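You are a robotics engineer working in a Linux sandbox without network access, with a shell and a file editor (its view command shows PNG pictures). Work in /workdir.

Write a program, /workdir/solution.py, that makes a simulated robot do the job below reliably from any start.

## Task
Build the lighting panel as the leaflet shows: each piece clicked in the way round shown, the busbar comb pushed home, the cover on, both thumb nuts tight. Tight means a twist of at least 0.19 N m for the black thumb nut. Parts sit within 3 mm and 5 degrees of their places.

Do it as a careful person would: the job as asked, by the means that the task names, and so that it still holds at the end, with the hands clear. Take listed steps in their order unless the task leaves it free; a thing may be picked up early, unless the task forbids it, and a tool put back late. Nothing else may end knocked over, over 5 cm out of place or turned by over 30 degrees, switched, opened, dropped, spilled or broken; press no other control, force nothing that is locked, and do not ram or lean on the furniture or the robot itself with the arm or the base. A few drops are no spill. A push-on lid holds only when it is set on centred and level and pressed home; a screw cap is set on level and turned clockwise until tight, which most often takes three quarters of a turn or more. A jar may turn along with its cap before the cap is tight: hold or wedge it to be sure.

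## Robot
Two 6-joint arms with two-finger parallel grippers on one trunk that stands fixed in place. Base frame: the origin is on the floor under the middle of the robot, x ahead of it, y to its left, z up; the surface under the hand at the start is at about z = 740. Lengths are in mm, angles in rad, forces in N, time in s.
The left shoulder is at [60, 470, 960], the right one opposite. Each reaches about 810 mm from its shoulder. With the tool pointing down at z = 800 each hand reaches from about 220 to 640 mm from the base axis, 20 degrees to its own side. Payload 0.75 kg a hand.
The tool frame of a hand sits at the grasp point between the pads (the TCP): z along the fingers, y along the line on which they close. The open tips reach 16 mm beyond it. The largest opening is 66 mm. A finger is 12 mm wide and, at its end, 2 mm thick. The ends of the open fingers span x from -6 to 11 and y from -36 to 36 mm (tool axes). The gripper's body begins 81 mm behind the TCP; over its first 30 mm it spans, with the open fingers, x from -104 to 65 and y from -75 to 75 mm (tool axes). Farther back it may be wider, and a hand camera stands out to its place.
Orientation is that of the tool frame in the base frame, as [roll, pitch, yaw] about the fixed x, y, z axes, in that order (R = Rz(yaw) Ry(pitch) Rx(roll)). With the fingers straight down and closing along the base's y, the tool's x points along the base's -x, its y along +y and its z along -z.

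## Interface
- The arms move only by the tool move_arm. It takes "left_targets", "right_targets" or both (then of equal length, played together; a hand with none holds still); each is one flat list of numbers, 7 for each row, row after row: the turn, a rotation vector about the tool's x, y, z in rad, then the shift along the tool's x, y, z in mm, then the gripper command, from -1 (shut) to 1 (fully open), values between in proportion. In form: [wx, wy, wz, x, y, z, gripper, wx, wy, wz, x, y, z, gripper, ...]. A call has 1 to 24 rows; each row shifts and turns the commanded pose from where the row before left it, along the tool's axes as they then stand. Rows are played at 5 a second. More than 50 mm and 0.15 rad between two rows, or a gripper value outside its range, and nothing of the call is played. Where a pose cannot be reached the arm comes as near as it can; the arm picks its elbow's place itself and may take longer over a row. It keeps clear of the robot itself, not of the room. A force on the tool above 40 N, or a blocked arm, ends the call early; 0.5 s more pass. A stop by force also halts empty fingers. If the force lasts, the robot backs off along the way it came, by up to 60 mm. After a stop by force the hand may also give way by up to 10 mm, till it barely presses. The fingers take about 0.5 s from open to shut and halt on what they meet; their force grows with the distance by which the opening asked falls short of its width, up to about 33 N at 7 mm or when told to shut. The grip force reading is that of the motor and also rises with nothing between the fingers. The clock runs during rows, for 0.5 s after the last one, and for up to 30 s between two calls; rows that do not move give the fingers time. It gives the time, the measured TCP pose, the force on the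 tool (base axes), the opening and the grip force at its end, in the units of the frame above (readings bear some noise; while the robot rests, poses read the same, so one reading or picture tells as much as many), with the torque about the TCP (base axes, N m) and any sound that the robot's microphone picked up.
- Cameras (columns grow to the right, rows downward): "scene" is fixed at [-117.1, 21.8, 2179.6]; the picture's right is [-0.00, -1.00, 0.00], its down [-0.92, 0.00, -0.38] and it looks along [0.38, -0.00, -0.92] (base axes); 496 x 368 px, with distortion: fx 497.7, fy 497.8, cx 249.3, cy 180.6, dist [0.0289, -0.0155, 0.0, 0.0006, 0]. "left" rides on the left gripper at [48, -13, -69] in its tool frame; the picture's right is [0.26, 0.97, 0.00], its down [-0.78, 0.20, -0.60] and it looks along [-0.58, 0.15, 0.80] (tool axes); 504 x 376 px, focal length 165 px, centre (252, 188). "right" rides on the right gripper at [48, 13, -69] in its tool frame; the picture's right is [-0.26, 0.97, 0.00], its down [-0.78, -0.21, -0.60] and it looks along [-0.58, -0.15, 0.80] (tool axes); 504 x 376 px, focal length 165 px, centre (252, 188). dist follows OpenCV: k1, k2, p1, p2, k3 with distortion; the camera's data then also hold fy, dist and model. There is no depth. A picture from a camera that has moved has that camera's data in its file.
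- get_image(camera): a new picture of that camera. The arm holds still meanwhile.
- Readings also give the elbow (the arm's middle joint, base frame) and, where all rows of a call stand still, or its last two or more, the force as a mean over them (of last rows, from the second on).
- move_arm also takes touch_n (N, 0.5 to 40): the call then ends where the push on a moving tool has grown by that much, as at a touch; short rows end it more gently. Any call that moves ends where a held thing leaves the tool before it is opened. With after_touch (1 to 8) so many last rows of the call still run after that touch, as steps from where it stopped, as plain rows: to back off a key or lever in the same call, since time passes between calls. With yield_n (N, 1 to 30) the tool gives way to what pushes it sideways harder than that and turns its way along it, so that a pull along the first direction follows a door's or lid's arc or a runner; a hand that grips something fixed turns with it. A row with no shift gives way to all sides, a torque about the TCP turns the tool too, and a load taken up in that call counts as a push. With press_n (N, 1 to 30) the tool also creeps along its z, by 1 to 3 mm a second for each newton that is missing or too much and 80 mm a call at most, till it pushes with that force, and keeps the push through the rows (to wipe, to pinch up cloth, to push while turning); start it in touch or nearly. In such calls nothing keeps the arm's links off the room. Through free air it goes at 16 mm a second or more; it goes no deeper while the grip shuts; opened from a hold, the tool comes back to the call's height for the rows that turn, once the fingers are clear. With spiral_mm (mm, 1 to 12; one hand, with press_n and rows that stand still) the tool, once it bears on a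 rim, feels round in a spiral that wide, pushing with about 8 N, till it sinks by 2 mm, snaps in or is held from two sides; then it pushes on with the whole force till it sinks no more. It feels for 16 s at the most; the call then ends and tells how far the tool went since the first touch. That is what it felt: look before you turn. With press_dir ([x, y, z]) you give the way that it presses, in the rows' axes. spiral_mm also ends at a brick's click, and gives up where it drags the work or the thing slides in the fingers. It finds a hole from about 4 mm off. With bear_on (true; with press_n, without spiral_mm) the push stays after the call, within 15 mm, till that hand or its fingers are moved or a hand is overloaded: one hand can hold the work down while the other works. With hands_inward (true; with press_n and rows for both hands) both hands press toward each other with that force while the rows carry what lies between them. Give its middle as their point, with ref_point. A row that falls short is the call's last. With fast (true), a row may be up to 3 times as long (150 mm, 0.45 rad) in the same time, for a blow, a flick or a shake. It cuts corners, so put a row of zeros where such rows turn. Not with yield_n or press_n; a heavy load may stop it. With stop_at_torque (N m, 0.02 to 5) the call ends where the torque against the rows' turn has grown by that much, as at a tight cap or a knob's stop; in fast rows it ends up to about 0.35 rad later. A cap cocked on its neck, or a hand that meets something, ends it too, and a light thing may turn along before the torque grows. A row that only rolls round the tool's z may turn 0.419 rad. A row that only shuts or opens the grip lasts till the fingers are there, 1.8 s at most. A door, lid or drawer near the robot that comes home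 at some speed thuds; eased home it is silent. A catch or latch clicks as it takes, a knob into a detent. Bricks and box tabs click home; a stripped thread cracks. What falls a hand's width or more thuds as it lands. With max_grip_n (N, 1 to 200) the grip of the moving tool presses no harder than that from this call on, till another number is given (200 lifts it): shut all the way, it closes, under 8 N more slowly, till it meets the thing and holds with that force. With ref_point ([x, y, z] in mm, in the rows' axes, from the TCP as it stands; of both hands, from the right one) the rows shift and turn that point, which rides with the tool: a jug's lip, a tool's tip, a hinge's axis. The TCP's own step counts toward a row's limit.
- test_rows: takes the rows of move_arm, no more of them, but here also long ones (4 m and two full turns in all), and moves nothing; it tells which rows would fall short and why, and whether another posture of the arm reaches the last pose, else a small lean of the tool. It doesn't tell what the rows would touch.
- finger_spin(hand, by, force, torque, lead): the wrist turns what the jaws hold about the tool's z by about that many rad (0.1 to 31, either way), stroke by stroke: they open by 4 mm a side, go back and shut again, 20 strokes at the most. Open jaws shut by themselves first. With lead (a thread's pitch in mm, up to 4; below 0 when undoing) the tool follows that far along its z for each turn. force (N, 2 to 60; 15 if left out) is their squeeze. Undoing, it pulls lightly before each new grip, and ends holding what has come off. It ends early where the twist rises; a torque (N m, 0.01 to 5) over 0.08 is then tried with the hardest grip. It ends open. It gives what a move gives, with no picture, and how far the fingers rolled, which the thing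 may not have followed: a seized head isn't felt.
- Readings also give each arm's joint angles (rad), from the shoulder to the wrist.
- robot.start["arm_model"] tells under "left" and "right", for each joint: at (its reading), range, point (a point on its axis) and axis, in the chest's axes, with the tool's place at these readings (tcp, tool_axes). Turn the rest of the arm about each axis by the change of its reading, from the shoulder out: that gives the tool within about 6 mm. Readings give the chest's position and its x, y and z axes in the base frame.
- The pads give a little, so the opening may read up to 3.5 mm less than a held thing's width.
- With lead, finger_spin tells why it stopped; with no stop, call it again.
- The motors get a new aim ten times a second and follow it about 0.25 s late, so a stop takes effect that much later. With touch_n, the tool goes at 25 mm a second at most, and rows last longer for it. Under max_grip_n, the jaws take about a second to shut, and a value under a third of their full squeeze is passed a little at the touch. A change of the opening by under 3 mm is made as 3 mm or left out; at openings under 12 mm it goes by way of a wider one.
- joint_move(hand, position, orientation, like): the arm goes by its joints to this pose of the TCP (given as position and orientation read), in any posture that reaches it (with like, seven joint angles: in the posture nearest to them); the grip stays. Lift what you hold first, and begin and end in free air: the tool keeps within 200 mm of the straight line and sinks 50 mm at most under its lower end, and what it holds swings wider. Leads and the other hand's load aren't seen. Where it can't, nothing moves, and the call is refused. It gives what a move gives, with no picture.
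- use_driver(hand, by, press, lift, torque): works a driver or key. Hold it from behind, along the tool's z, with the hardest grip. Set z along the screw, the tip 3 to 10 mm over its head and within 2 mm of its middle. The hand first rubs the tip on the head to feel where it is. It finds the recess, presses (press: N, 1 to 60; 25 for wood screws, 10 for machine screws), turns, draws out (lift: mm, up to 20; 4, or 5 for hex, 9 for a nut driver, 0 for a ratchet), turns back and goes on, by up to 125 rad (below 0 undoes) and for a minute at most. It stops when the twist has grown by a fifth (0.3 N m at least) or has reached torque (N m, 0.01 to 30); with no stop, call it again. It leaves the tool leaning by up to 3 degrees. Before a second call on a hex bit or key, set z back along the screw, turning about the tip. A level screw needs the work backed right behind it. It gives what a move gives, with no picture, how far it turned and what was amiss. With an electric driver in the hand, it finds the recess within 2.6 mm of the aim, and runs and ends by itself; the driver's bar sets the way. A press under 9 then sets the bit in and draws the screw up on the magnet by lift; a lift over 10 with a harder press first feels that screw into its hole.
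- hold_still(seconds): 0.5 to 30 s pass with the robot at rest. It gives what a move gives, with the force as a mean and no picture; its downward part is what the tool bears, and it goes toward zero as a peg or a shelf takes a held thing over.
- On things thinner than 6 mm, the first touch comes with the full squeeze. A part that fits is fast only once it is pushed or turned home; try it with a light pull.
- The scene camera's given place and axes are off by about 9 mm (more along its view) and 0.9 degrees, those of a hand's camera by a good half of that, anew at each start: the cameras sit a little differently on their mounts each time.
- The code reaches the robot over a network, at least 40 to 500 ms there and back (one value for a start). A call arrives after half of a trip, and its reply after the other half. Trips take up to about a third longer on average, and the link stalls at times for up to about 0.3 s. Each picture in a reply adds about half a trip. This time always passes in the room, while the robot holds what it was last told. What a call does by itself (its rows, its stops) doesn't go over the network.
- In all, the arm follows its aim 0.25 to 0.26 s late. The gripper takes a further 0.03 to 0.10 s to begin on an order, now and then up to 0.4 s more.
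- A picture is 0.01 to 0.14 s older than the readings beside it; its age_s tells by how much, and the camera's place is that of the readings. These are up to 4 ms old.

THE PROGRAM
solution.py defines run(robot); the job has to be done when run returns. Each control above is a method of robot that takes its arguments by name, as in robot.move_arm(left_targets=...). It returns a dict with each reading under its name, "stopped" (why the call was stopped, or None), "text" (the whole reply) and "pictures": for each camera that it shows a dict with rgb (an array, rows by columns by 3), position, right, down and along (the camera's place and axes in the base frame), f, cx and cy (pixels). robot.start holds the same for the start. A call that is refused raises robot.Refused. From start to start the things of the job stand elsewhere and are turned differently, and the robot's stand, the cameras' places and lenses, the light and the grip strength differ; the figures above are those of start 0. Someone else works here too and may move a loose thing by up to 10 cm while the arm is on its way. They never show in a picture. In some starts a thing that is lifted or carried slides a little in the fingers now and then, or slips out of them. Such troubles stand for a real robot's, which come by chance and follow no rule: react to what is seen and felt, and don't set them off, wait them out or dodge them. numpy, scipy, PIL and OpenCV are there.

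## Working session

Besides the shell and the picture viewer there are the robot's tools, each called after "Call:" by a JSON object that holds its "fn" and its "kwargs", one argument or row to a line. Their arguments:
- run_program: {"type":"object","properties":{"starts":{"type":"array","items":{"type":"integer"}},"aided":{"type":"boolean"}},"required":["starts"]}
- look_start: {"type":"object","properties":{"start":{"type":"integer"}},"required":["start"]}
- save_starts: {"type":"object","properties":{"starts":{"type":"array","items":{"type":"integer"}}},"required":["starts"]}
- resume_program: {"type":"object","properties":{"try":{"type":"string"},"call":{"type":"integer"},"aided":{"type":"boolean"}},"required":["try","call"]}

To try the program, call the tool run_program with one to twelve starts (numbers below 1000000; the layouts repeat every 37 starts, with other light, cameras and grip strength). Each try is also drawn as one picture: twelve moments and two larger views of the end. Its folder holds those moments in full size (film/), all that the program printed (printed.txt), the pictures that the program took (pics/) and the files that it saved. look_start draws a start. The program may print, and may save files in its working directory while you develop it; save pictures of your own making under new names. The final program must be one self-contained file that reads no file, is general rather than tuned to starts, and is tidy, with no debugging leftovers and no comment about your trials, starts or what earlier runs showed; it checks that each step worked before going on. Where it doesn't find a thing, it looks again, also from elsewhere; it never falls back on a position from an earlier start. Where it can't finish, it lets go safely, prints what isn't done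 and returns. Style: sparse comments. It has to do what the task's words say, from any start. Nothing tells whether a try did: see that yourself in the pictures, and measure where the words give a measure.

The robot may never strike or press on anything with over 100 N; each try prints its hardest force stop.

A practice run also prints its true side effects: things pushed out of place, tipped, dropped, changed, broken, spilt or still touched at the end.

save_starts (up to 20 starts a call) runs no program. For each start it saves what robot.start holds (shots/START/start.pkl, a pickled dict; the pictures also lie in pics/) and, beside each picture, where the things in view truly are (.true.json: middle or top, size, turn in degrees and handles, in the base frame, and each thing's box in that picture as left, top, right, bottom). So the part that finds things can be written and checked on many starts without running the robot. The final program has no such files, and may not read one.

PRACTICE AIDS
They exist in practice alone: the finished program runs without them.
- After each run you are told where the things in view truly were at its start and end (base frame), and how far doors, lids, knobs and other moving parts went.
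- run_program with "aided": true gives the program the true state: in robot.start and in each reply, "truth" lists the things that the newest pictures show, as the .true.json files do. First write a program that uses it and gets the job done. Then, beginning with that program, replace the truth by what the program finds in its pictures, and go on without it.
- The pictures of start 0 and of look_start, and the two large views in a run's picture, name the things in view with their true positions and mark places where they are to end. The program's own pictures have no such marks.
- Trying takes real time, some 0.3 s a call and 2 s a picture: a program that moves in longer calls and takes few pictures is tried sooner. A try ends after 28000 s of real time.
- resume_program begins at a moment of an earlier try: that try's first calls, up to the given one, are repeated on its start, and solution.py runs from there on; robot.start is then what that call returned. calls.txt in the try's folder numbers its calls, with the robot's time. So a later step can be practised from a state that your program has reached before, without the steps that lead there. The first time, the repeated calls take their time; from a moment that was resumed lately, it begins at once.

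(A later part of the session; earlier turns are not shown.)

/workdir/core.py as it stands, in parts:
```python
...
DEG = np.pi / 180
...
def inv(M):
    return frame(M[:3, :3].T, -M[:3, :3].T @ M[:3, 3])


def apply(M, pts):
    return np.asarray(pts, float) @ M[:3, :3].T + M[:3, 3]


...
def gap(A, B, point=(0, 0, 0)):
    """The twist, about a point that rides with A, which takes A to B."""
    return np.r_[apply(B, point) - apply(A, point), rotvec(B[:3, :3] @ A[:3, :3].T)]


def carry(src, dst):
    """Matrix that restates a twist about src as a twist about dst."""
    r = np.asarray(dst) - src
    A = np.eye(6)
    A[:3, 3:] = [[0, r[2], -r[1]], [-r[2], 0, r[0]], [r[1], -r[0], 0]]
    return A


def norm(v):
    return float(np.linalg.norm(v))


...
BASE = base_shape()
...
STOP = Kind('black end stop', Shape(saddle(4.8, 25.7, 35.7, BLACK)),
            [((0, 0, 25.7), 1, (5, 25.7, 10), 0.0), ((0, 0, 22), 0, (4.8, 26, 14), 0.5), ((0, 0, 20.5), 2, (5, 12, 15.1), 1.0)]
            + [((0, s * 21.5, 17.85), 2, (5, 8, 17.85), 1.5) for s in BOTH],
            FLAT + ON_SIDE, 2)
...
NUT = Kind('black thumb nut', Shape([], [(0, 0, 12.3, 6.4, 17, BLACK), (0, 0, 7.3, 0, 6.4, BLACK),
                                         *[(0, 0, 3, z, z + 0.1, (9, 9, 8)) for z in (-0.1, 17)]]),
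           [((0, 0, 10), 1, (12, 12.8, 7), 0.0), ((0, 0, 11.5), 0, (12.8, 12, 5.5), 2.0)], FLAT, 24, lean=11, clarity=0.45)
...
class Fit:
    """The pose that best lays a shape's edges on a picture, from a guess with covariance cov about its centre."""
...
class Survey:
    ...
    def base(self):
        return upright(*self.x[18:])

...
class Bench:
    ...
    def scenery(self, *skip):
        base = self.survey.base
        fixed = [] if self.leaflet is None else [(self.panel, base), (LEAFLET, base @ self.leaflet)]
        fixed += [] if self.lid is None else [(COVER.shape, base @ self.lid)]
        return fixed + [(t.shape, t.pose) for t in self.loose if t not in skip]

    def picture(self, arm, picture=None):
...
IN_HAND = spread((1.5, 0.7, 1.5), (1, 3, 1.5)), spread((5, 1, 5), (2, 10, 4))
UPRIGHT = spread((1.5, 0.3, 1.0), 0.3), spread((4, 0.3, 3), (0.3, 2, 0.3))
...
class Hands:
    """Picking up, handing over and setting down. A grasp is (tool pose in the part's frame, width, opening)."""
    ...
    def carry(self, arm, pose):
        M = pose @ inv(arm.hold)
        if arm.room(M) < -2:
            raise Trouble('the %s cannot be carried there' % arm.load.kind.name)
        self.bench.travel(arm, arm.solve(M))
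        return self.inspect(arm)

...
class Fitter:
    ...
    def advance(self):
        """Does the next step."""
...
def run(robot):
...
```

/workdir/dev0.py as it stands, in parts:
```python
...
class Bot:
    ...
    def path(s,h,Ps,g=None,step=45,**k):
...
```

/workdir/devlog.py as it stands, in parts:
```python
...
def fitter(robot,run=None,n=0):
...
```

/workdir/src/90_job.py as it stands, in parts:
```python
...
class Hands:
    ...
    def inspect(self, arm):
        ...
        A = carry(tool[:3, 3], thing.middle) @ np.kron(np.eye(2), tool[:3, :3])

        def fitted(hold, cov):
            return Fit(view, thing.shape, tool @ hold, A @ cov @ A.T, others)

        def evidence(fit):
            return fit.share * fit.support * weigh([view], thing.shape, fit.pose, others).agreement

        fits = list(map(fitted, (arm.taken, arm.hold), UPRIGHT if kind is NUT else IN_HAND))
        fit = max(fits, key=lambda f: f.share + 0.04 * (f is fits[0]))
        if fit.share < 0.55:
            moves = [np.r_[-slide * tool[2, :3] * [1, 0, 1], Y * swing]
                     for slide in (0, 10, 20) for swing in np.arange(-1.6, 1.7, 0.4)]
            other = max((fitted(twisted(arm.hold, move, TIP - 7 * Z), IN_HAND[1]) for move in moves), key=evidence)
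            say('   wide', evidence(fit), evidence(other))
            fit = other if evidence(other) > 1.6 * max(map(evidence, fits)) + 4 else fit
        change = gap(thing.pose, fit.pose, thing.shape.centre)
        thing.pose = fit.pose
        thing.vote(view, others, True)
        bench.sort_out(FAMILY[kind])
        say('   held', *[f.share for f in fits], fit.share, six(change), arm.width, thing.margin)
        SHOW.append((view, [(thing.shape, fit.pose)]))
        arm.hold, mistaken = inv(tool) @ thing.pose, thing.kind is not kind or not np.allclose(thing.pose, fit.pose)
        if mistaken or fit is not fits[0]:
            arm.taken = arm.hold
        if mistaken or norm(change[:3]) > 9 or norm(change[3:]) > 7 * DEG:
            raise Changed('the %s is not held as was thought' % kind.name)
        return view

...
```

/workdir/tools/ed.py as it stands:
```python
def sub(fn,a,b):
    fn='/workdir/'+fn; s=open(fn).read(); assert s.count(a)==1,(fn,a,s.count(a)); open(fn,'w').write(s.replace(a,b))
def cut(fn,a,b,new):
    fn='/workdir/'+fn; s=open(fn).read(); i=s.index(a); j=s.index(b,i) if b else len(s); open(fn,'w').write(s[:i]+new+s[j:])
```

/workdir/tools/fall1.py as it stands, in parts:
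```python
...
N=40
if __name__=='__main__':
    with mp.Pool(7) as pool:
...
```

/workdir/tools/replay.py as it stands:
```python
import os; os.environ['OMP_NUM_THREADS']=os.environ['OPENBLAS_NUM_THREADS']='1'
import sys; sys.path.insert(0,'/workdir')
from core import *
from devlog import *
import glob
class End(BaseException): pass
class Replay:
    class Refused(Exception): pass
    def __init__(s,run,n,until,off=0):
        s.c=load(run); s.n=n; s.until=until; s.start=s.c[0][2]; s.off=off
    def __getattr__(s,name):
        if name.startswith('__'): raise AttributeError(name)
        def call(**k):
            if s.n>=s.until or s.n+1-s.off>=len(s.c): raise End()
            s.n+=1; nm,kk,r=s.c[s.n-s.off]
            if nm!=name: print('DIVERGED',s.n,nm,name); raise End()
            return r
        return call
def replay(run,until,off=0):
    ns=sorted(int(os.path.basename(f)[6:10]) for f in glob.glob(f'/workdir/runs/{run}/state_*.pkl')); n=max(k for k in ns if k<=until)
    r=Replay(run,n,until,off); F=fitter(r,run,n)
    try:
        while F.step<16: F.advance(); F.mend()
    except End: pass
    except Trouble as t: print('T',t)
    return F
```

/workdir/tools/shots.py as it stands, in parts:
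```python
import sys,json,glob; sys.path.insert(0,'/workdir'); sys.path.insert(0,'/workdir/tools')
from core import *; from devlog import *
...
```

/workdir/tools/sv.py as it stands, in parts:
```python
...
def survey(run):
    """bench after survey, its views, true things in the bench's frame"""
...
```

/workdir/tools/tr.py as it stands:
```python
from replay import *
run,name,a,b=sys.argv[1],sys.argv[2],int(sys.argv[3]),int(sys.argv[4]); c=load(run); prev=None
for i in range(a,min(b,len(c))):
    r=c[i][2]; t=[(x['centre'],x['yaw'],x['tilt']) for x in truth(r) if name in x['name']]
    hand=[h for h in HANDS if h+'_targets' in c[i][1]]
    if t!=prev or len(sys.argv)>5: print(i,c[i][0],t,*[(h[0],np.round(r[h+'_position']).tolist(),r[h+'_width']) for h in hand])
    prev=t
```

View /workdir/v/a.png

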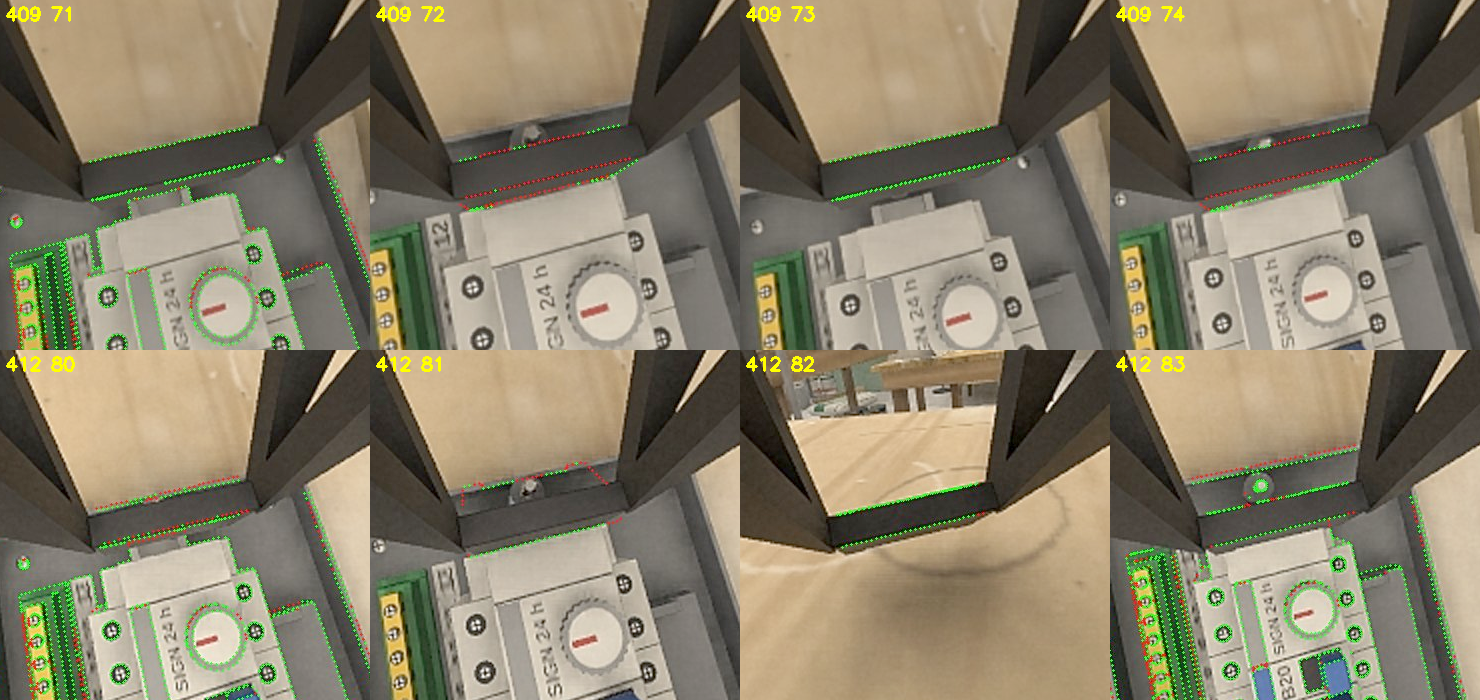

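```bash
cd /workdir && export OMP_NUM_THREADS=1 OPENBLAS_NUM_THREADS=1; cat > /tmp/h1.py <<'E'
import sys; sys.path.insert(0,'/workdir/tools')
from replay import *
import core, io, contextlib
from multiprocessing import Pool
core.say=lambda *a:None
def job(run):
    out=[]; oi=Hands.inspect; ref={}
    def ins(self,arm):
        bench,thing,tool=self.bench,arm.load,arm.pose
        over=(np.abs(apply(inv(bench.survey.base),thing.middle)[:2])<BASE.bounds[1,:2]).all()
        if over and 'h' in ref and ref['arm'] is arm:
            view=bench.picture(arm); bench.robot.n-=1; others=bench.scenery(thing)
            A=carry(tool[:3,3],thing.middle)@np.kron(np.eye(2),tool[:3,:3]); s=''
            for cov in (IN_HAND[0],UPRIGHT[0]):
                f=Fit(view,thing.shape,tool@ref['h'],A@cov@A.T,others); g=gap(tool@ref['h'],f.pose); B=bench.survey.base[:3,:3]
                s+='(%.1f %.1f %.1f %.0f)'%(*(g[:3]@B),norm(g[3:])/DEG)
            out.append(s)
        try: return oi(self,arm)
        finally:
            if not over: ref['h']=arm.hold; ref['arm']=arm
    Hands.inspect=ins
    with contextlib.redirect_stdout(io.StringIO()):
        try:
            n=int(glob.glob(f'/workdir/runs/{run}/state_*_11.pkl')[0].split('state_')[1][:4])
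            r=Replay(run,n,n+400); F=fitter(r,run,n); F.bench.time=1e5; F.advance()
        except End: pass
        except Exception as e: out.append(repr(e)[:50])
    Hands.inspect=oi
    print(run[-3:],' '.join(out[:4]),flush=True)
if __name__=='__main__':
    runs=[f.split('/')[-2] for f in sorted(glob.glob('/workdir/runs/06[0-2]_*/state_*_11.pkl')+glob.glob('/workdir/runs/059_*/state_*_11.pkl'))]
    with Pool(2) as p: p.map(job,runs,1)
E
timeout 560 python /tmp/h1.py
```

```text
387 (-0.1 -0.1 -0.5 0)(-0.1 -0.0 -0.1 0) (-0.2 -0.1 -0.4 0)(-0.2 -0.0 -0.1 0) (0.3 0.1 0.2 1)(-0.1 -0.0 0.6 0)
386 (0.1 0.1 -0.1 0)(0.1 0.2 -0.2 0)
389 (-0.0 0.1 -0.7 1)(0.0 0.0 0.2 0) (0.0 -0.0 -0.7 1)(0.0 -0.0 0.2 0) (0.1 -0.1 0.7 1)(-0.2 -0.1 1.1 0)
388 (0.5 -0.5 -0.5 2)(0.2 0.0 -0.2 0)
391 (-2.9 -0.0 0.4 4)(-0.4 0.1 -0.2 0) (-2.7 0.0 0.1 4)(-0.4 0.1 -0.4 0) (-2.5 -0.1 1.2 4)(-0.5 -0.1 0.2 0)
390 (0.1 0.0 0.1 1)(-0.0 0.0 -0.1 0) (0.2 0.0 0.2 0)(0.1 -0.0 0.2 0) (0.2 -0.0 0.2 0)(0.2 -0.0 0.3 0) (0.5 -0.0 0.4 0)(0.4 -0.0 0.4 0)
393 (0.3 -0.0 0.2 0)(0.2 -0.0 0.2 0) (0.3 -0.1 0.3 0)(0.3 -0.0 0.3 0) (0.5 -0.1 0.2 0)(0.4 -0.0 0.3 0)
394 (3.4 -0.9 -2.3 1)(3.0 -0.9 -2.1 0)
395 (-0.6 0.0 -0.6 1)(-0.7 0.0 -0.6 0) (-0.8 0.1 -0.6 1)(-0.8 0.1 -0.6 0) (-0.2 0.2 -0.7 1)(-0.3 0.1 -0.6 0)
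396 (0.3 0.0 0.1 1)(0.1 0.0 0.0 0) (0.3 0.0 0.2 0)(0.2 -0.0 0.3 0) (0.2 -0.0 0.1 1)(0.2 -0.0 0.2 0) (0.4 -0.1 0.1 1)(0.3 -0.0 0.2 0)
392 (0.2 0.0 0.1 0)(0.1 0.0 0.2 0) (0.2 -0.0 0.2 0)(0.1 -0.0 0.2 0) (0.5 0.0 0.2 0)(0.4 0.0 0.3 0)
399 (0.1 -0.0 -0.0 0)(0.1 -0.0 -0.0 0) (0.3 -0.0 0.1 0)(0.2 -0.0 0.1 0) (0.6 0.0 0.1 0)(0.6 0.0 0.1 0)
400 (-0.4 -0.1 -0.2 1)(-0.2 -0.0 -0.2 0) (-0.1 -0.1 -0.6 1)(-0.1 -0.1 -0.3 0) (-0.0 -0.2 -0.5 1)(0.2 -0.1 -0.5 0)
401 (-3.1 -0.4 0.2 4)(-0.6 0.0 -0.3 0) (-2.9 -0.3 -0.1 4)(-0.5 0.0 -0.4 0) (-2.8 0.2 1.4 4)(-0.5 0.0 0.2 0)
398 (-0.1 0.0 -0.2 0)(-0.1 0.0 -0.3 0) (-0.1 0.1 -0.3 0)(-0.1 0.0 -0.3 0) (0.2 -0.0 -0.2 0)(0.2 -0.0 -0.2 0)
405 (3.8 1.0 -2.9 1)(3.6 1.1 -2.8 0)
408 (0.3 0.2 -0.3 0)(0.3 0.2 -0.2 0)
411 (0.1 0.1 -0.1 0)(0.1 0.0 -0.0 0) (0.1 0.0 -0.1 0)(0.1 0.0 0.0 0) (0.5 0.0 0.1 0)(0.4 0.0 0.2 0)
402 (-0.0 -0.1 -0.3 1)(-0.1 -0.1 -0.3 0) (3.4 0.0 -0.2 5)(0.0 0.1 0.1 0) (-0.4 0.4 -0.2 1)(-0.0 0.1 0.2 0) (3.6 0.0 -0.2 6)(-0.0 0.0 0.1 0)
403 (0.4 0.0 -0.1 1)(-0.0 -0.0 -0.1 0) (2.2 0.2 -4.1 5)(1.5 0.2 -3.7 0) (1.1 0.1 -4.2 2)(1.0 0.0 -3.9 0)
404 (-0.3 -0.1 -0.2 1)(-0.2 -0.1 -0.2 0) (-0.1 0.0 -0.1 0)(-0.1 0.0 -0.1 0) (0.2 0.0 -0.0 0)(0.2 0.0 -0.1 0)
406 (0.0 0.0 0.0 1)(0.2 -0.0 0.2 0) (-3.1 -3.7 4.0 5)(-0.1 -0.5 0.5 0) (4.8 -0.2 -4.0 5)(0.6 -0.1 -0.8 0) (4.5 1.2 -4.7 6)(-0.1 0.0 0.3 0)
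407 (-0.0 0.1 -0.1 0)(-0.0 0.0 -0.0 0) (0.4 -0.1 0.3 0)(0.4 -0.1 0.3 0) (0.5 -0.2 0.3 0)(0.4 -0.1 0.4 0) (0.6 -0.2 0.3 0)(0.5 -0.1 0.3 0)
410 (0.2 0.1 -0.1 0)(0.2 0.0 -0.1 0)
409 (0.1 0.0 0.1 1)(-0.0 0.0 -0.1 0) (4.0 -0.0 -0.5 6)(0.0 0.0 0.0 0) (-0.3 -0.0 -0.3 1)(0.1 0.0 0.1 0) (4.1 -0.0 -0.6 6)(-0.0 0.0 0.0 0)
413 (-0.1 -0.0 -0.1 0)(-0.1 -0.0 -0.1 0) (0.2 0.0 0.0 0)(0.2 0.0 0.1 0) (0.3 0.0 0.1 0)(0.3 0.0 0.2 0) (0.5 0.0 0.2 0)(0.5 -0.0 0.3 0)
412 (3.2 -0.0 -0.8 4)(2.9 -0.0 -0.6 0) (-0.2 0.2 0.1 1)(0.0 0.0 0.2 0) (0.3 0.0 0.6 0)(0.3 -0.0 0.3 0) (0.5 0.0 0.0 0)(0.4 -0.0 -0.1 0)
```

```bash
cd /workdir && export OMP_NUM_THREADS=1 OPENBLAS_NUM_THREADS=1; python - <<'E'
import sys; sys.path.insert(0,'tools')
from ed import *
sub('src/90_job.py',"""        fits = list(map(fitted, (arm.taken, arm.hold), UPRIGHT if kind is NUT else IN_HAND))
""","""        # Against the dark base the end stop shows too little of itself to tell a swing.
        dim = kind is STOP and (np.abs(apply(inv(bench.survey.base), thing.middle)) < BASE.bounds[1] + 55 * Z).all()
        fits = list(map(fitted, (arm.taken, arm.hold), UPRIGHT[:1] * 2 if dim else UPRIGHT if kind is NUT else IN_HAND))
""")
sub('src/90_job.py',"        if fit.share < 0.55:\n            moves","        if fit.share < 0.55 and not dim:\n            moves")
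sub('src/90_job.py',"        if mistaken or fit is not fits[0]:\n","        if mistaken or fit is not fits[0] or kind is STOP and not dim:\n")
E
./build.sh; cat > /tmp/h2.py <<'E'
import sys; sys.path.insert(0,'/workdir/tools')
from replay import *
for run in ('062_start409','062_start412','061_start402','062_start406','062_start403'):
    print('=====',run)
    n=int(glob.glob(f'/workdir/runs/{run}/state_*_11.pkl')[0].split('state_')[1][:4])
    r=Replay(run,n,n+400); F=fitter(r,run,n); F.bench.time=1e5
    try: F.advance()
    except End: pass
E
python /tmp/h2.py | grep -A9 "=====\|^  fitR\|^  fitL" | grep "=====\|fit[RL] .* cost\|held\|Setb\|DIV" | cut -c1-110; awk '/== step 11/,/== step 12/' runs/062_start403/log.txt | tail -22 | cut -c1-120;  python tools/tr.py 062_start412 "end stop" 560 585 all | cut -c1-130
```

```text
===== 062_start409
  takeR passL setL takeR fitR 42 cost 11.08 call 476 tilt 0.0 room 66.77
   held 0.67 0.67 0.67 [ 0.1 -0.2 -0.3  0.9  2.  -0.1] 50.9 2060.19
  passL setL takeR fitR 160 cost 10.14 call 484 tilt 45.74 room 56.7
   held 0.57 0.57 0.57 [ 0.   0.2 -0.2 -1.1  0.1  0.1] 50.9 3005.94
  fitR 320 cost 1.04 call 515 tilt 19.94 room 58.69
   held 0.41 0.41 0.41 [ 0.  -0.   0.   0.1 -0.  -0.1] 50.9 4147.55
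DIVERGED 520 get_image move_arm
===== 062_start412
  takeR passL setL takeR fitR 42 cost 10.98 call 565 tilt 0.0 room 69.02
Setback: the fingers missed the black end stop.
  takeR passL setL takeR fitR 41 cost 11.08 call 581 tilt 10.0 room 40.67
  fitR 320 cost 1.33 call 627 tilt 20.91 room 55.14
   held 0.31 0.31 0.31 [ 0.1  4.6  0.9  0.2 -0.   0.1] 50.8 3104.94
DIVERGED 632 get_image move_arm
===== 061_start402
  takeR passL setL takeR fitR 41 cost 11.56 call 445 tilt 10.0 room 35.51
   held 0.61 0.62 0.61 [-0.6  0.6 -1.6  0.  -0.2 -0.1] 50.9 1626.3
  passL setL takeR fitR 165 cost 10.45 call 456 tilt 48.98 room 57.88
   held 0.76 0.76 0.76 [-0.1  0.1 -0.4 -0.3  0.4  0.2] 50.9 2566.67
  fitR 320 cost 1.04 call 491 tilt 20.27 room 55.48
   held 0.42 0.42 0.42 [ 0.  -0.1  0.1  0.1 -0.  -0.1] 50.9 3942.05
DIVERGED 496 get_image move_arm
===== 062_start406
  takeR passL passR fitR 43 cost 11.88 call 566 tilt 0.0 room 35.74
   held 0.69 0.7 0.69 [ 0.1  0.1 -0.1 -0.8  1.3  0.1] 51.0 2213.76
  passL passR fitR 112 cost 10.84 call 575 tilt 45.61 room 55.57
   held 0.51 0.51 0.51 [-0.  -0.2  0.2 -0.9  0.1  0. ] 51.0 3238.88
  fitR 320 cost 0.81 call 605 tilt 17.47 room 52.55
   held 0.6 0.6 0.6 [ 0.   0.   0.2 -0.  -0.1 -0. ] 51.0 5013.25
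   held 0.6 0.61 0.6 [-0. -0.  0. -0.  0.  0.] 51.0 5585.87
   held 0.49 0.5 0.49 [-0.1 -0.3  0.4 -0.1  0.   0. ] 51.0 5962.67
===== 062_start403
  takeR setR takeR fitR 50 cost 7.23 call 534 tilt 40.0 room 41.08
   held 0.69 0.71 0.69 [-0.3 -0.2  0.   0.8 -0.6  0.1] 50.8 1297.28
  fitR 320 cost 1.89 call 544 tilt 48.61 room 57.76
   held 0.58 0.58 0.58 [-0.   0.  -0.1 -0.  -0.   0. ] 50.8 1782.96
   held 0.49 0.5 0.49 [ 0.2 -1.5 -3.7 -0.1 -0.1  0. ] 50.8 2300.35
DIVERGED 551 get_image move_arm
 == step 11 black end stop call 534 view 68 cpu 165
  takeR setR takeR fitR 50 cost 7.23 call 534 tilt 40.0 room 41.08
   look 0.7 [1282.     0.8    0.7    1. ] [ 0.6 -0.2 -0.9  0.  -0.   0.3] 428.05
   near 15 [ 0.9  0.1  0.9 -0.1  0.7 -0.2] [0. 0. 0. 0. 0. 0.]
   in width 50.8 51.4
   held 0.69 0.71 0.69 [-0.3 -0.2  0.   0.8 -0.6  0.1] 50.8 1297.28
  fitR 320 cost 1.89 call 544 tilt 48.61 room 57.76
   held 0.63 0.66 0.63 [ 0.   0.1 -0.1 -2.7  0.1  0.1] 50.8 1845.84
   panel 0.46 [ 1.4 -0.4 -0.4  0.3 -0.2  0. ] miss [ 3.9 -1.3 77.1 -0.3 -3.2  0.1]
   hover [ 2.5  0.  55. ] [ 3.1 -0.2 54.3  0.   0.  -0.2]
   held 0.63 0.69 0.69 [ 0.1  0.1 -4.3 -6.7 -0.5  0.4] 50.8 2533.66
   panel 0.44 [ 1.2 -0.1 -0.9 -0.3  0.1 -0.1] miss [ 5.   0.7 49.4  0.7 -6.1  0.3]
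   hover [ 1.5  0.  10. ] [ 1.2 -0.5 10.9 -0.  -0.   0.1]
   wide 9.11 9.71
   held 0.53 0.54 0.53 [-0.   0.9 -0.7 -0.2  0.1 -0.4] 50.8 3068.47
   panel 0.47 [ 1.6  0.3 -1.2 -0.5 -0.3 -0.4] miss [ 0.7 -0.5 10.2 -0.4 -0.1 -0. ]
   hover [0.  0.  7.8] [ 0.4  0.1  6.9 -0.7 -0.2 -0.1]
   nudged [ 0.3  0.4  2.5 -0.8 -0.4 -0.1]
   bear 1.5 [ 0.   0.  -2.5] [-1.   1.   2.  -0.4  0.4 -0.1] [-1.5 -4.2  8.5]
   bear 8 [-1.   0.5  2. ] [-0.8 -0.2 -0.6 -0.2 -0.2 -0. ] [ 0.5 -2.6  9.8]
   bear 15 [-0.8 -0.2 -0.6] [-0.6 -0.1 -1.6 -0.  -0.3 -0. ] [ 1.4 -2.9 16.3]
 == step 12 busbar comb call 559 view 73 cpu 174
560 move_arm [([584.0, -450.0, 745.0], -54.0, 90)] ('r', [472.0, -32.0, 811.0], 43.7)
561 move_arm [([584.0, -450.0, 745.0], -54.0, 90)] ('r', [471.0, -32.0, 808.0], 43.7)
562 move_arm [([584.0, -450.0, 745.0], -54.0, 90)] ('r', [471.0, -33.0, 808.0], 43.7)
563 move_arm [([584.0, -450.0, 745.0], -54.0, 90)] ('r', [471.0, -33.0, 808.0], 43.7)
564 move_arm [([584.0, -450.0, 745.0], -54.0, 90)] ('r', [471.0, -32.0, 808.0], 52.7)
565 move_arm [([584.0, -450.0, 745.0], -54.0, 90)] ('r', [470.0, -58.0, 840.0], 52.7)
566 joint_move [([584.0, -450.0, 745.0], -54.0, 90)]
567 move_arm [([584.0, -450.0, 745.0], -54.0, 90)] ('r', [589.0, -459.0, 814.0], 65.9)
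568 get_image [([584.0, -450.0, 745.0], -54.0, 90)]
569 move_arm [([635.0, -485.0, 745.0], -60.0, 90)] ('r', [590.0, -460.0, 774.0], 65.9)
570 move_arm [([635.0, -485.0, 745.0], -60.0, 90)] ('r', [589.0, -459.0, 758.0], 65.9)
571 move_arm [([635.0, -485.0, 745.0], -60.0, 90)] ('r', [587.0, -459.0, 756.0], 65.9)
572 move_arm [([635.0, -485.0, 745.0], -60.0, 90)] ('r', [589.0, -459.0, 756.0], 65.9)
573 move_arm [([635.0, -485.0, 745.0], -60.0, 90)] ('r', [589.0, -458.0, 756.0], 0.0)
574 move_arm [([635.0, -485.0, 745.0], -60.0, 90)] ('r', [590.0, -457.0, 756.0], 65.0)
575 move_arm [([635.0, -485.0, 745.0], -60.0, 90)] ('r', [588.0, -458.0, 800.0], 65.0)
576 move_arm [([635.0, -485.0, 745.0], -60.0, 90)] ('r', [587.0, -469.0, 880.0], 65.0)
577 get_image [([635.0, -485.0, 745.0], -60.0, 90)]
578 move_arm [([635.0, -485.0, 745.0], -60.0, 90)] ('r', [590.0, -406.0, 878.0], 65.0)
579 get_image [([635.0, -485.0, 745.0], -60.0, 90)]
580 move_arm [([635.0, -485.0, 745.0], -60.0, 90)] ('r', [566.0, -543.0, 830.0], 65.0)
581 get_image [([635.0, -485.0, 745.0], -60.0, 90)]
582 move_arm [([635.0, -485.0, 745.0], -60.0, 90)] ('r', [601.0, -507.0, 801.0], 65.0)
583 move_arm [([635.0, -485.0, 745.0], -60.0, 90)] ('r', [633.0, -481.0, 815.0], 65.0)
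584 get_image [([635.0, -485.0, 745.0], -60.0, 90)]
```

```bash
cd /workdir && ls && ls runs | tail -5 && free -m
```

```text
__pycache__
base0.pkl
body.pkl
build.sh
core.py
core_050.py
core_051.py
core_052.py
core_053.py
core_054.py
core_055.py
core_059.py
core_060.py
core_061.py
core_062.py
dev0.py
devlog.py
final.py
final_049.py
final_055.py
fing.pkl
gt.pkl
hues.pkl
lay2.pkl
layouts.pkl
params.pkl
params0.pkl
pics
runs
shots
solution.py
src
src_ctx10
src_ctx7
start0
sv4.pkl
tools
v
062_start407
062_start409
062_start410
062_start412
062_start413
               total        used        free      shared  buff/cache   available
Mem:            3984         425        3023          13         798        3559
Swap:              0           0           0
```

```bash
cd /workdir && grep -n "dim" core.py | head -30 && cat tools/driver.py && cat tools/release.py
```

```text
453:        return g, s / (s + (3 + 0.1 * self.contrast).reshape(-1, *[1] * (g.ndim - 1)))
2091:        dim = kind is STOP and (np.abs(apply(inv(bench.survey.base), thing.middle)) < BASE.bounds[1] + 55 * Z).all()
2092:        fits = list(map(fitted, (arm.taken, arm.hold), UPRIGHT[:1] * 2 if dim else UPRIGHT if kind is NUT else IN_HAND))
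2094:        if fit.share < 0.55 and not dim:
2107:        if mistaken or fit is not fits[0] or kind is STOP and not dim:
import os; os.environ['OMP_NUM_THREADS']=os.environ['OPENBLAS_NUM_THREADS']='1'
import sys; sys.path.insert(0,'/workdir')
from core import *
from devlog import *
import resource; cv2.setNumThreads(1)
FROM=(None,0); UNTIL=16; BUDGET=2300
def run(robot):
    robot=Logged(robot,BUDGET); Tee(); F=fitter(robot,*FROM); nv=0; t0=time.time()
    try:
        if F.bench.used is None: F.bench.take_stock(); save(F.bench); print(' ',compare(F.bench,truth(robot.start)))
        while F.step<UNTIL:
            print(' == step',F.step,STEPS[F.step][0].name,'call',robot.n,'view',nv,'cpu %.0f'%time.process_time())
            F.advance(); F.mend(); save(F.bench,'_%d'%F.step); nv=dump_views(nv)
        F.bench.park()
    except Exception: print('FAILED',traceback.format_exc()[-300:].replace('\n ','\n.'))
    dump_views(nv); print('step',F.step,'call',robot.n,'cpu %.0f'%time.process_time(),'wall %.0f'%(time.time()-t0),'MB',resource.getrusage(0).ru_maxrss//1000)
"""core.py without the logging -> final.py"""
import ast,re,builtins
src=open('/workdir/core.py').read(); tree=ast.parse(src); lines=src.split('\n'); drop=set()
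for n in ast.walk(tree):
    seg=ast.get_source_segment(src,n) if isinstance(n,(ast.Expr,ast.Assign)) else ''
    if seg and re.match(r'say\(|SHOW\b',seg): drop|=set(range(n.lineno-1,n.end_lineno))
    if isinstance(n,ast.FunctionDef) and n.name in('say','six'): drop|=set(range(n.lineno-1,n.end_lineno+2))
out='\n'.join(l for i,l in enumerate(lines) if i not in drop)
out=re.sub(r'\n{4,}','\n\n\n',out).rstrip()+'\n'
t=ast.parse(out); assert not re.search(r'\b(say|SHOW|six|LIMIT|truth)\b|robot\.n\b',out)
open('/workdir/final.py','w').write(out)
loads={n.id for n in ast.walk(t) if isinstance(n,ast.Name) and isinstance(n.ctx,ast.Load)}|{n.attr for n in ast.walk(t) if isinstance(n,ast.Attribute) and isinstance(n.ctx,ast.Load)}
defs={n.name for n in ast.walk(t) if isinstance(n,(ast.FunctionDef,ast.ClassDef))}|{n.id for n in ast.walk(t) if isinstance(n,ast.Name) and isinstance(n.ctx,ast.Store)}|{n.attr for n in ast.walk(t) if isinstance(n,ast.Attribute) and isinstance(n.ctx,ast.Store)}|{(a.asname or a.name) for n in ast.walk(t) if isinstance(n,(ast.Import,ast.ImportFrom)) for a in n.names}
args={a.arg for n in ast.walk(t) if isinstance(n,ast.arguments) for a in n.args+n.kwonlyargs+[x for x in (n.vararg,n.kwarg) if x]}|{n.name for n in ast.walk(t) if isinstance(n,ast.ExceptHandler)}
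print('unused',sorted(defs-loads-{'_','__init__','run'}))
print('undefined',sorted({n.id for n in ast.walk(t) if isinstance(n,ast.Name)}-defs-args-set(dir(builtins))))
for f in ast.walk(t):
    if isinstance(f,ast.FunctionDef):
        ld={n.id for n in ast.walk(f) if isinstance(n,ast.Name) and isinstance(n.ctx,ast.Load)}
        u={n.id for n in ast.walk(f) if isinstance(n,ast.Name) and isinstance(n.ctx,ast.Store)}-ld-{'_'}
        if u: print('unused locals',f.name,u)
print(len(out.split('\n')),'lines; long:',sum(len(l)>130 for l in out.split('\n')))
```

```bash
cd /workdir && sed -n 2055,2135p core.py
```

```text
        say('   dragged', six(gap(M, arm.pose, TIP)), arm.force)
        slack = 5 * hooked * unit(shift)
        thing.pose = shifted(thing.pose, gap(start, arm.pose, TIP)[:3] * [1, 1, 0] - slack)
        arm.relax()
        arm.line(shifted(back(arm.pose, 30), Z * 25 - 2 * slack))
        arm.jaws(66, rest=1)
        self.bench.observe(self.bench.picture(arm))

    def grasp(self, arm, thing, grasp, pose):
        thing.pose = pose
        seen = self.approach(arm, thing, pose @ grasp[0])
        level = thing.kind is NUT and abs(pose[2, 2]) > 0.999
        try:
            self.close_in(arm, thing, grasp, frame((pose if level else seen)[:3, :3], seen[:3, 3]))
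        except Trouble:
            self.bench.forget(thing, True)
            raise

    def take(self, arm, thing, grasp, pose):
        self.grasp(arm, thing, grasp, pose)
        arm.line(shifted(arm.pose, Z * 28))
        self.inspect(arm)

    def inspect(self, arm):
        """Measures how the part sits in the fingers, where it may have slid or swung, and gives the view."""
        bench, thing, tool = self.bench, arm.load, arm.pose
        view, kind, others = bench.picture(arm), thing.kind, bench.scenery(thing)
        A = carry(tool[:3, 3], thing.middle) @ np.kron(np.eye(2), tool[:3, :3])

        def fitted(hold, cov):
            return Fit(view, thing.shape, tool @ hold, A @ cov @ A.T, others)

        def evidence(fit):
            return fit.share * fit.support * weigh([view], thing.shape, fit.pose, others).agreement

        # Against the dark base the end stop shows too little of itself to tell a swing.
        dim = kind is STOP and (np.abs(apply(inv(bench.survey.base), thing.middle)) < BASE.bounds[1] + 55 * Z).all()
        fits = list(map(fitted, (arm.taken, arm.hold), UPRIGHT[:1] * 2 if dim else UPRIGHT if kind is NUT else IN_HAND))
        fit = max(fits, key=lambda f: f.share + 0.04 * (f is fits[0]))
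        if fit.share < 0.55 and not dim:
            moves = [np.r_[-slide * tool[2, :3] * [1, 0, 1], Y * swing]
                     for slide in (0, 10, 20) for swing in np.arange(-1.6, 1.7, 0.4)]
            other = max((fitted(twisted(arm.hold, move, TIP - 7 * Z), IN_HAND[1]) for move in moves), key=evidence)
            say('   wide', evidence(fit), evidence(other))
            fit = other if evidence(other) > 1.6 * max(map(evidence, fits)) + 4 else fit
        change = gap(thing.pose, fit.pose, thing.shape.centre)
        thing.pose = fit.pose
        thing.vote(view, others, True)
        bench.sort_out(FAMILY[kind])
        say('   held', *[f.share for f in fits], fit.share, six(change), arm.width, thing.margin)
        SHOW.append((view, [(thing.shape, fit.pose)]))
        arm.hold, mistaken = inv(tool) @ thing.pose, thing.kind is not kind or not np.allclose(thing.pose, fit.pose)
        if mistaken or fit is not fits[0] or kind is STOP and not dim:
            arm.taken = arm.hold
        if mistaken or norm(change[:3]) > 9 or norm(change[3:]) > 7 * DEG:
            raise Changed('the %s is not held as was thought' % kind.name)
        return view

    def carry(self, arm, pose):
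        M = pose @ inv(arm.hold)
        if arm.room(M) < -2:
            raise Trouble('the %s cannot be carried there' % arm.load.kind.name)
        self.bench.travel(arm, arm.solve(M))
        return self.inspect(arm)

    def release(self, arm, extra=14):
        arm.load = None
        with contextlib.suppress(Trouble):
            arm.relax()
        arm.jaws(arm.width + extra, rest=1)
        arm.line(back(arm.pose, 42))

    def shed(self, arm):
        """Lowers whatever is in the fingers onto a free spot and lets go."""
        bench, thing = self.bench, arm.load
        arm.span = -1, 70
        low = min(apply(thing.pose, thing.kind.skin)[:, 2].min(), (apply(arm.pose, hand_points(arm.width))[:, 2] - BERTH).min())
        places = [np.r_[thing.middle[:2], TABLE]] + [p for p, _ in bench.free_places(thing)]
        M = np.array([shifted(arm.pose, np.r_[(p - thing.middle)[:2], p[2] + 4 - low]) for p in places])
        merit = [min(bench.within(p), 70) / 20 - norm(p - thing.middle) / 200 for p in places]
        goal = M[(np.minimum(arm.room(M), 4) + 3 * np.minimum(bench.room(arm, M), 4) + merit).argmax()]
```

```bash
cd /workdir && export OMP_NUM_THREADS=1 OPENBLAS_NUM_THREADS=1 && grep -n "^UPRIGHT\|^IN_HAND" -A1 core.py && grep -n "def fit_\|def seat\|def mount\|^class \|^def " core.py | sed -n 1,140p
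```

```text
1976:IN_HAND = spread((1.5, 0.7, 1.5), (1, 3, 1.5)), spread((5, 1, 5), (2, 10, 4))
1977:UPRIGHT = spread((1.5, 0.3, 1.0), 0.3), spread((4, 0.3, 3), (0.3, 2, 0.3))
1978-SHOW = []
21:def rot(v):
29:def rotvec(R):
33:def frame(R=None, p=(0, 0, 0)):
41:def inv(M):
45:def apply(M, pts):
49:def spanned(M, pts):
54:def shifted(M, d):
58:def back(M, distance):
62:def twisted(M, t, about):
68:def gap(A, B, point=(0, 0, 0)):
73:def carry(src, dst):
81:def norm(v):
85:def unit(v):
89:def spread(mm, deg):
102:class Shape:
180:def skin(shape, pitch):
196:def cast(things, eye, rays):
226:def walls(x0, x1, y0, y1, t, z0, z1, colour):
231:def base_shape():
244:def saddle(w, y, z, colour):
249:def module(w, lever=None, colour=None, boxes=(), rounds=(), y=41):
259:def cover_shape():
270:class Kind:
287:def rail_kind(name, w, y=41, turns=1, **looks):
293:def breaker(name, colour):
297:def bar(name, colour):
340:def hues(rgb):
345:class View:
402:class Edges:
486:class Fit:
524:def sweep(view, shape, poses, radius, others=(), keep=3):
561:def on_finger(pts, width, side):
565:def finger_points():
580:def hand_points(width):
584:def hide_fingers(view, mount, width):
592:def find_mount(shots, nominal):
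637:def camera_pose(picture):
642:def usual_mount(side):
655:def about_y(a):
660:def about_z(a):
665:def forward(shoulder, q):
677:def inverse(shoulder, M):
689:def between(A, B, step=8.0, turn=0.05):
696:def off_stand(M):
703:class Trouble(Exception):
707:class Changed(Trouble):
711:class Arm:
945:def upright(x, y, yaw):
949:def plan_view(view, z=TABLE, cell=3.0):
956:def white_balance(view):
967:class Survey:
1018:def find_base(view):
1029:def attitudes(tilts=(0, 15, 30, 45), yaws=12):
1036:def viewpoints(mount, target, distance, Rs, rise=0.5):
1057:class Thing:
1103:def likeness(seen, colour):
1112:def explained(seen, colour, owner):
1121:def patch(view, shape, pose, count):
1135:def weigh(views, shape, pose, others, count=800):
1148:class Backdrop:
1172:def find_leaflet(sightings):
1194:def colour_cast(views, base):
1203:def settled(kind, pose):
1211:def variants(kind, pose):
1216:def plausible(kind, share, weight, slack=1.0):
1221:def disc(radius, steps=7):
1226:def guesses(backdrop, px, kinds):
1243:def tumbles(kind):
1255:class Relief:
1273:def fallen_guesses(kind, backdrops, relief, middle):
1288:def fit_all(views, shape, pose, cov, others):
1299:def lookalikes(thing, view):
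1319:def clash(kind, pose, things):
1327:def clearance(pts, berth, things, floor=TABLE):
1341:class Bench:
1718:class Grasps:
1790:def effort(arm, M, lean=0.6, rise=25, spare=2.0):
1802:def overreach(arm, M):
1807:def sweep_room(M, sweep, things):
1812:class Plan:
1847:    def seating(self, arm, seat):
1981:def say(*words):
1985:def six(t):
1989:class Hands:
2222:class Seating:
2317:def way_in(kind):
2331:class Fitter:
2372:    def mount(self, thing):
2633:def run(robot):
```

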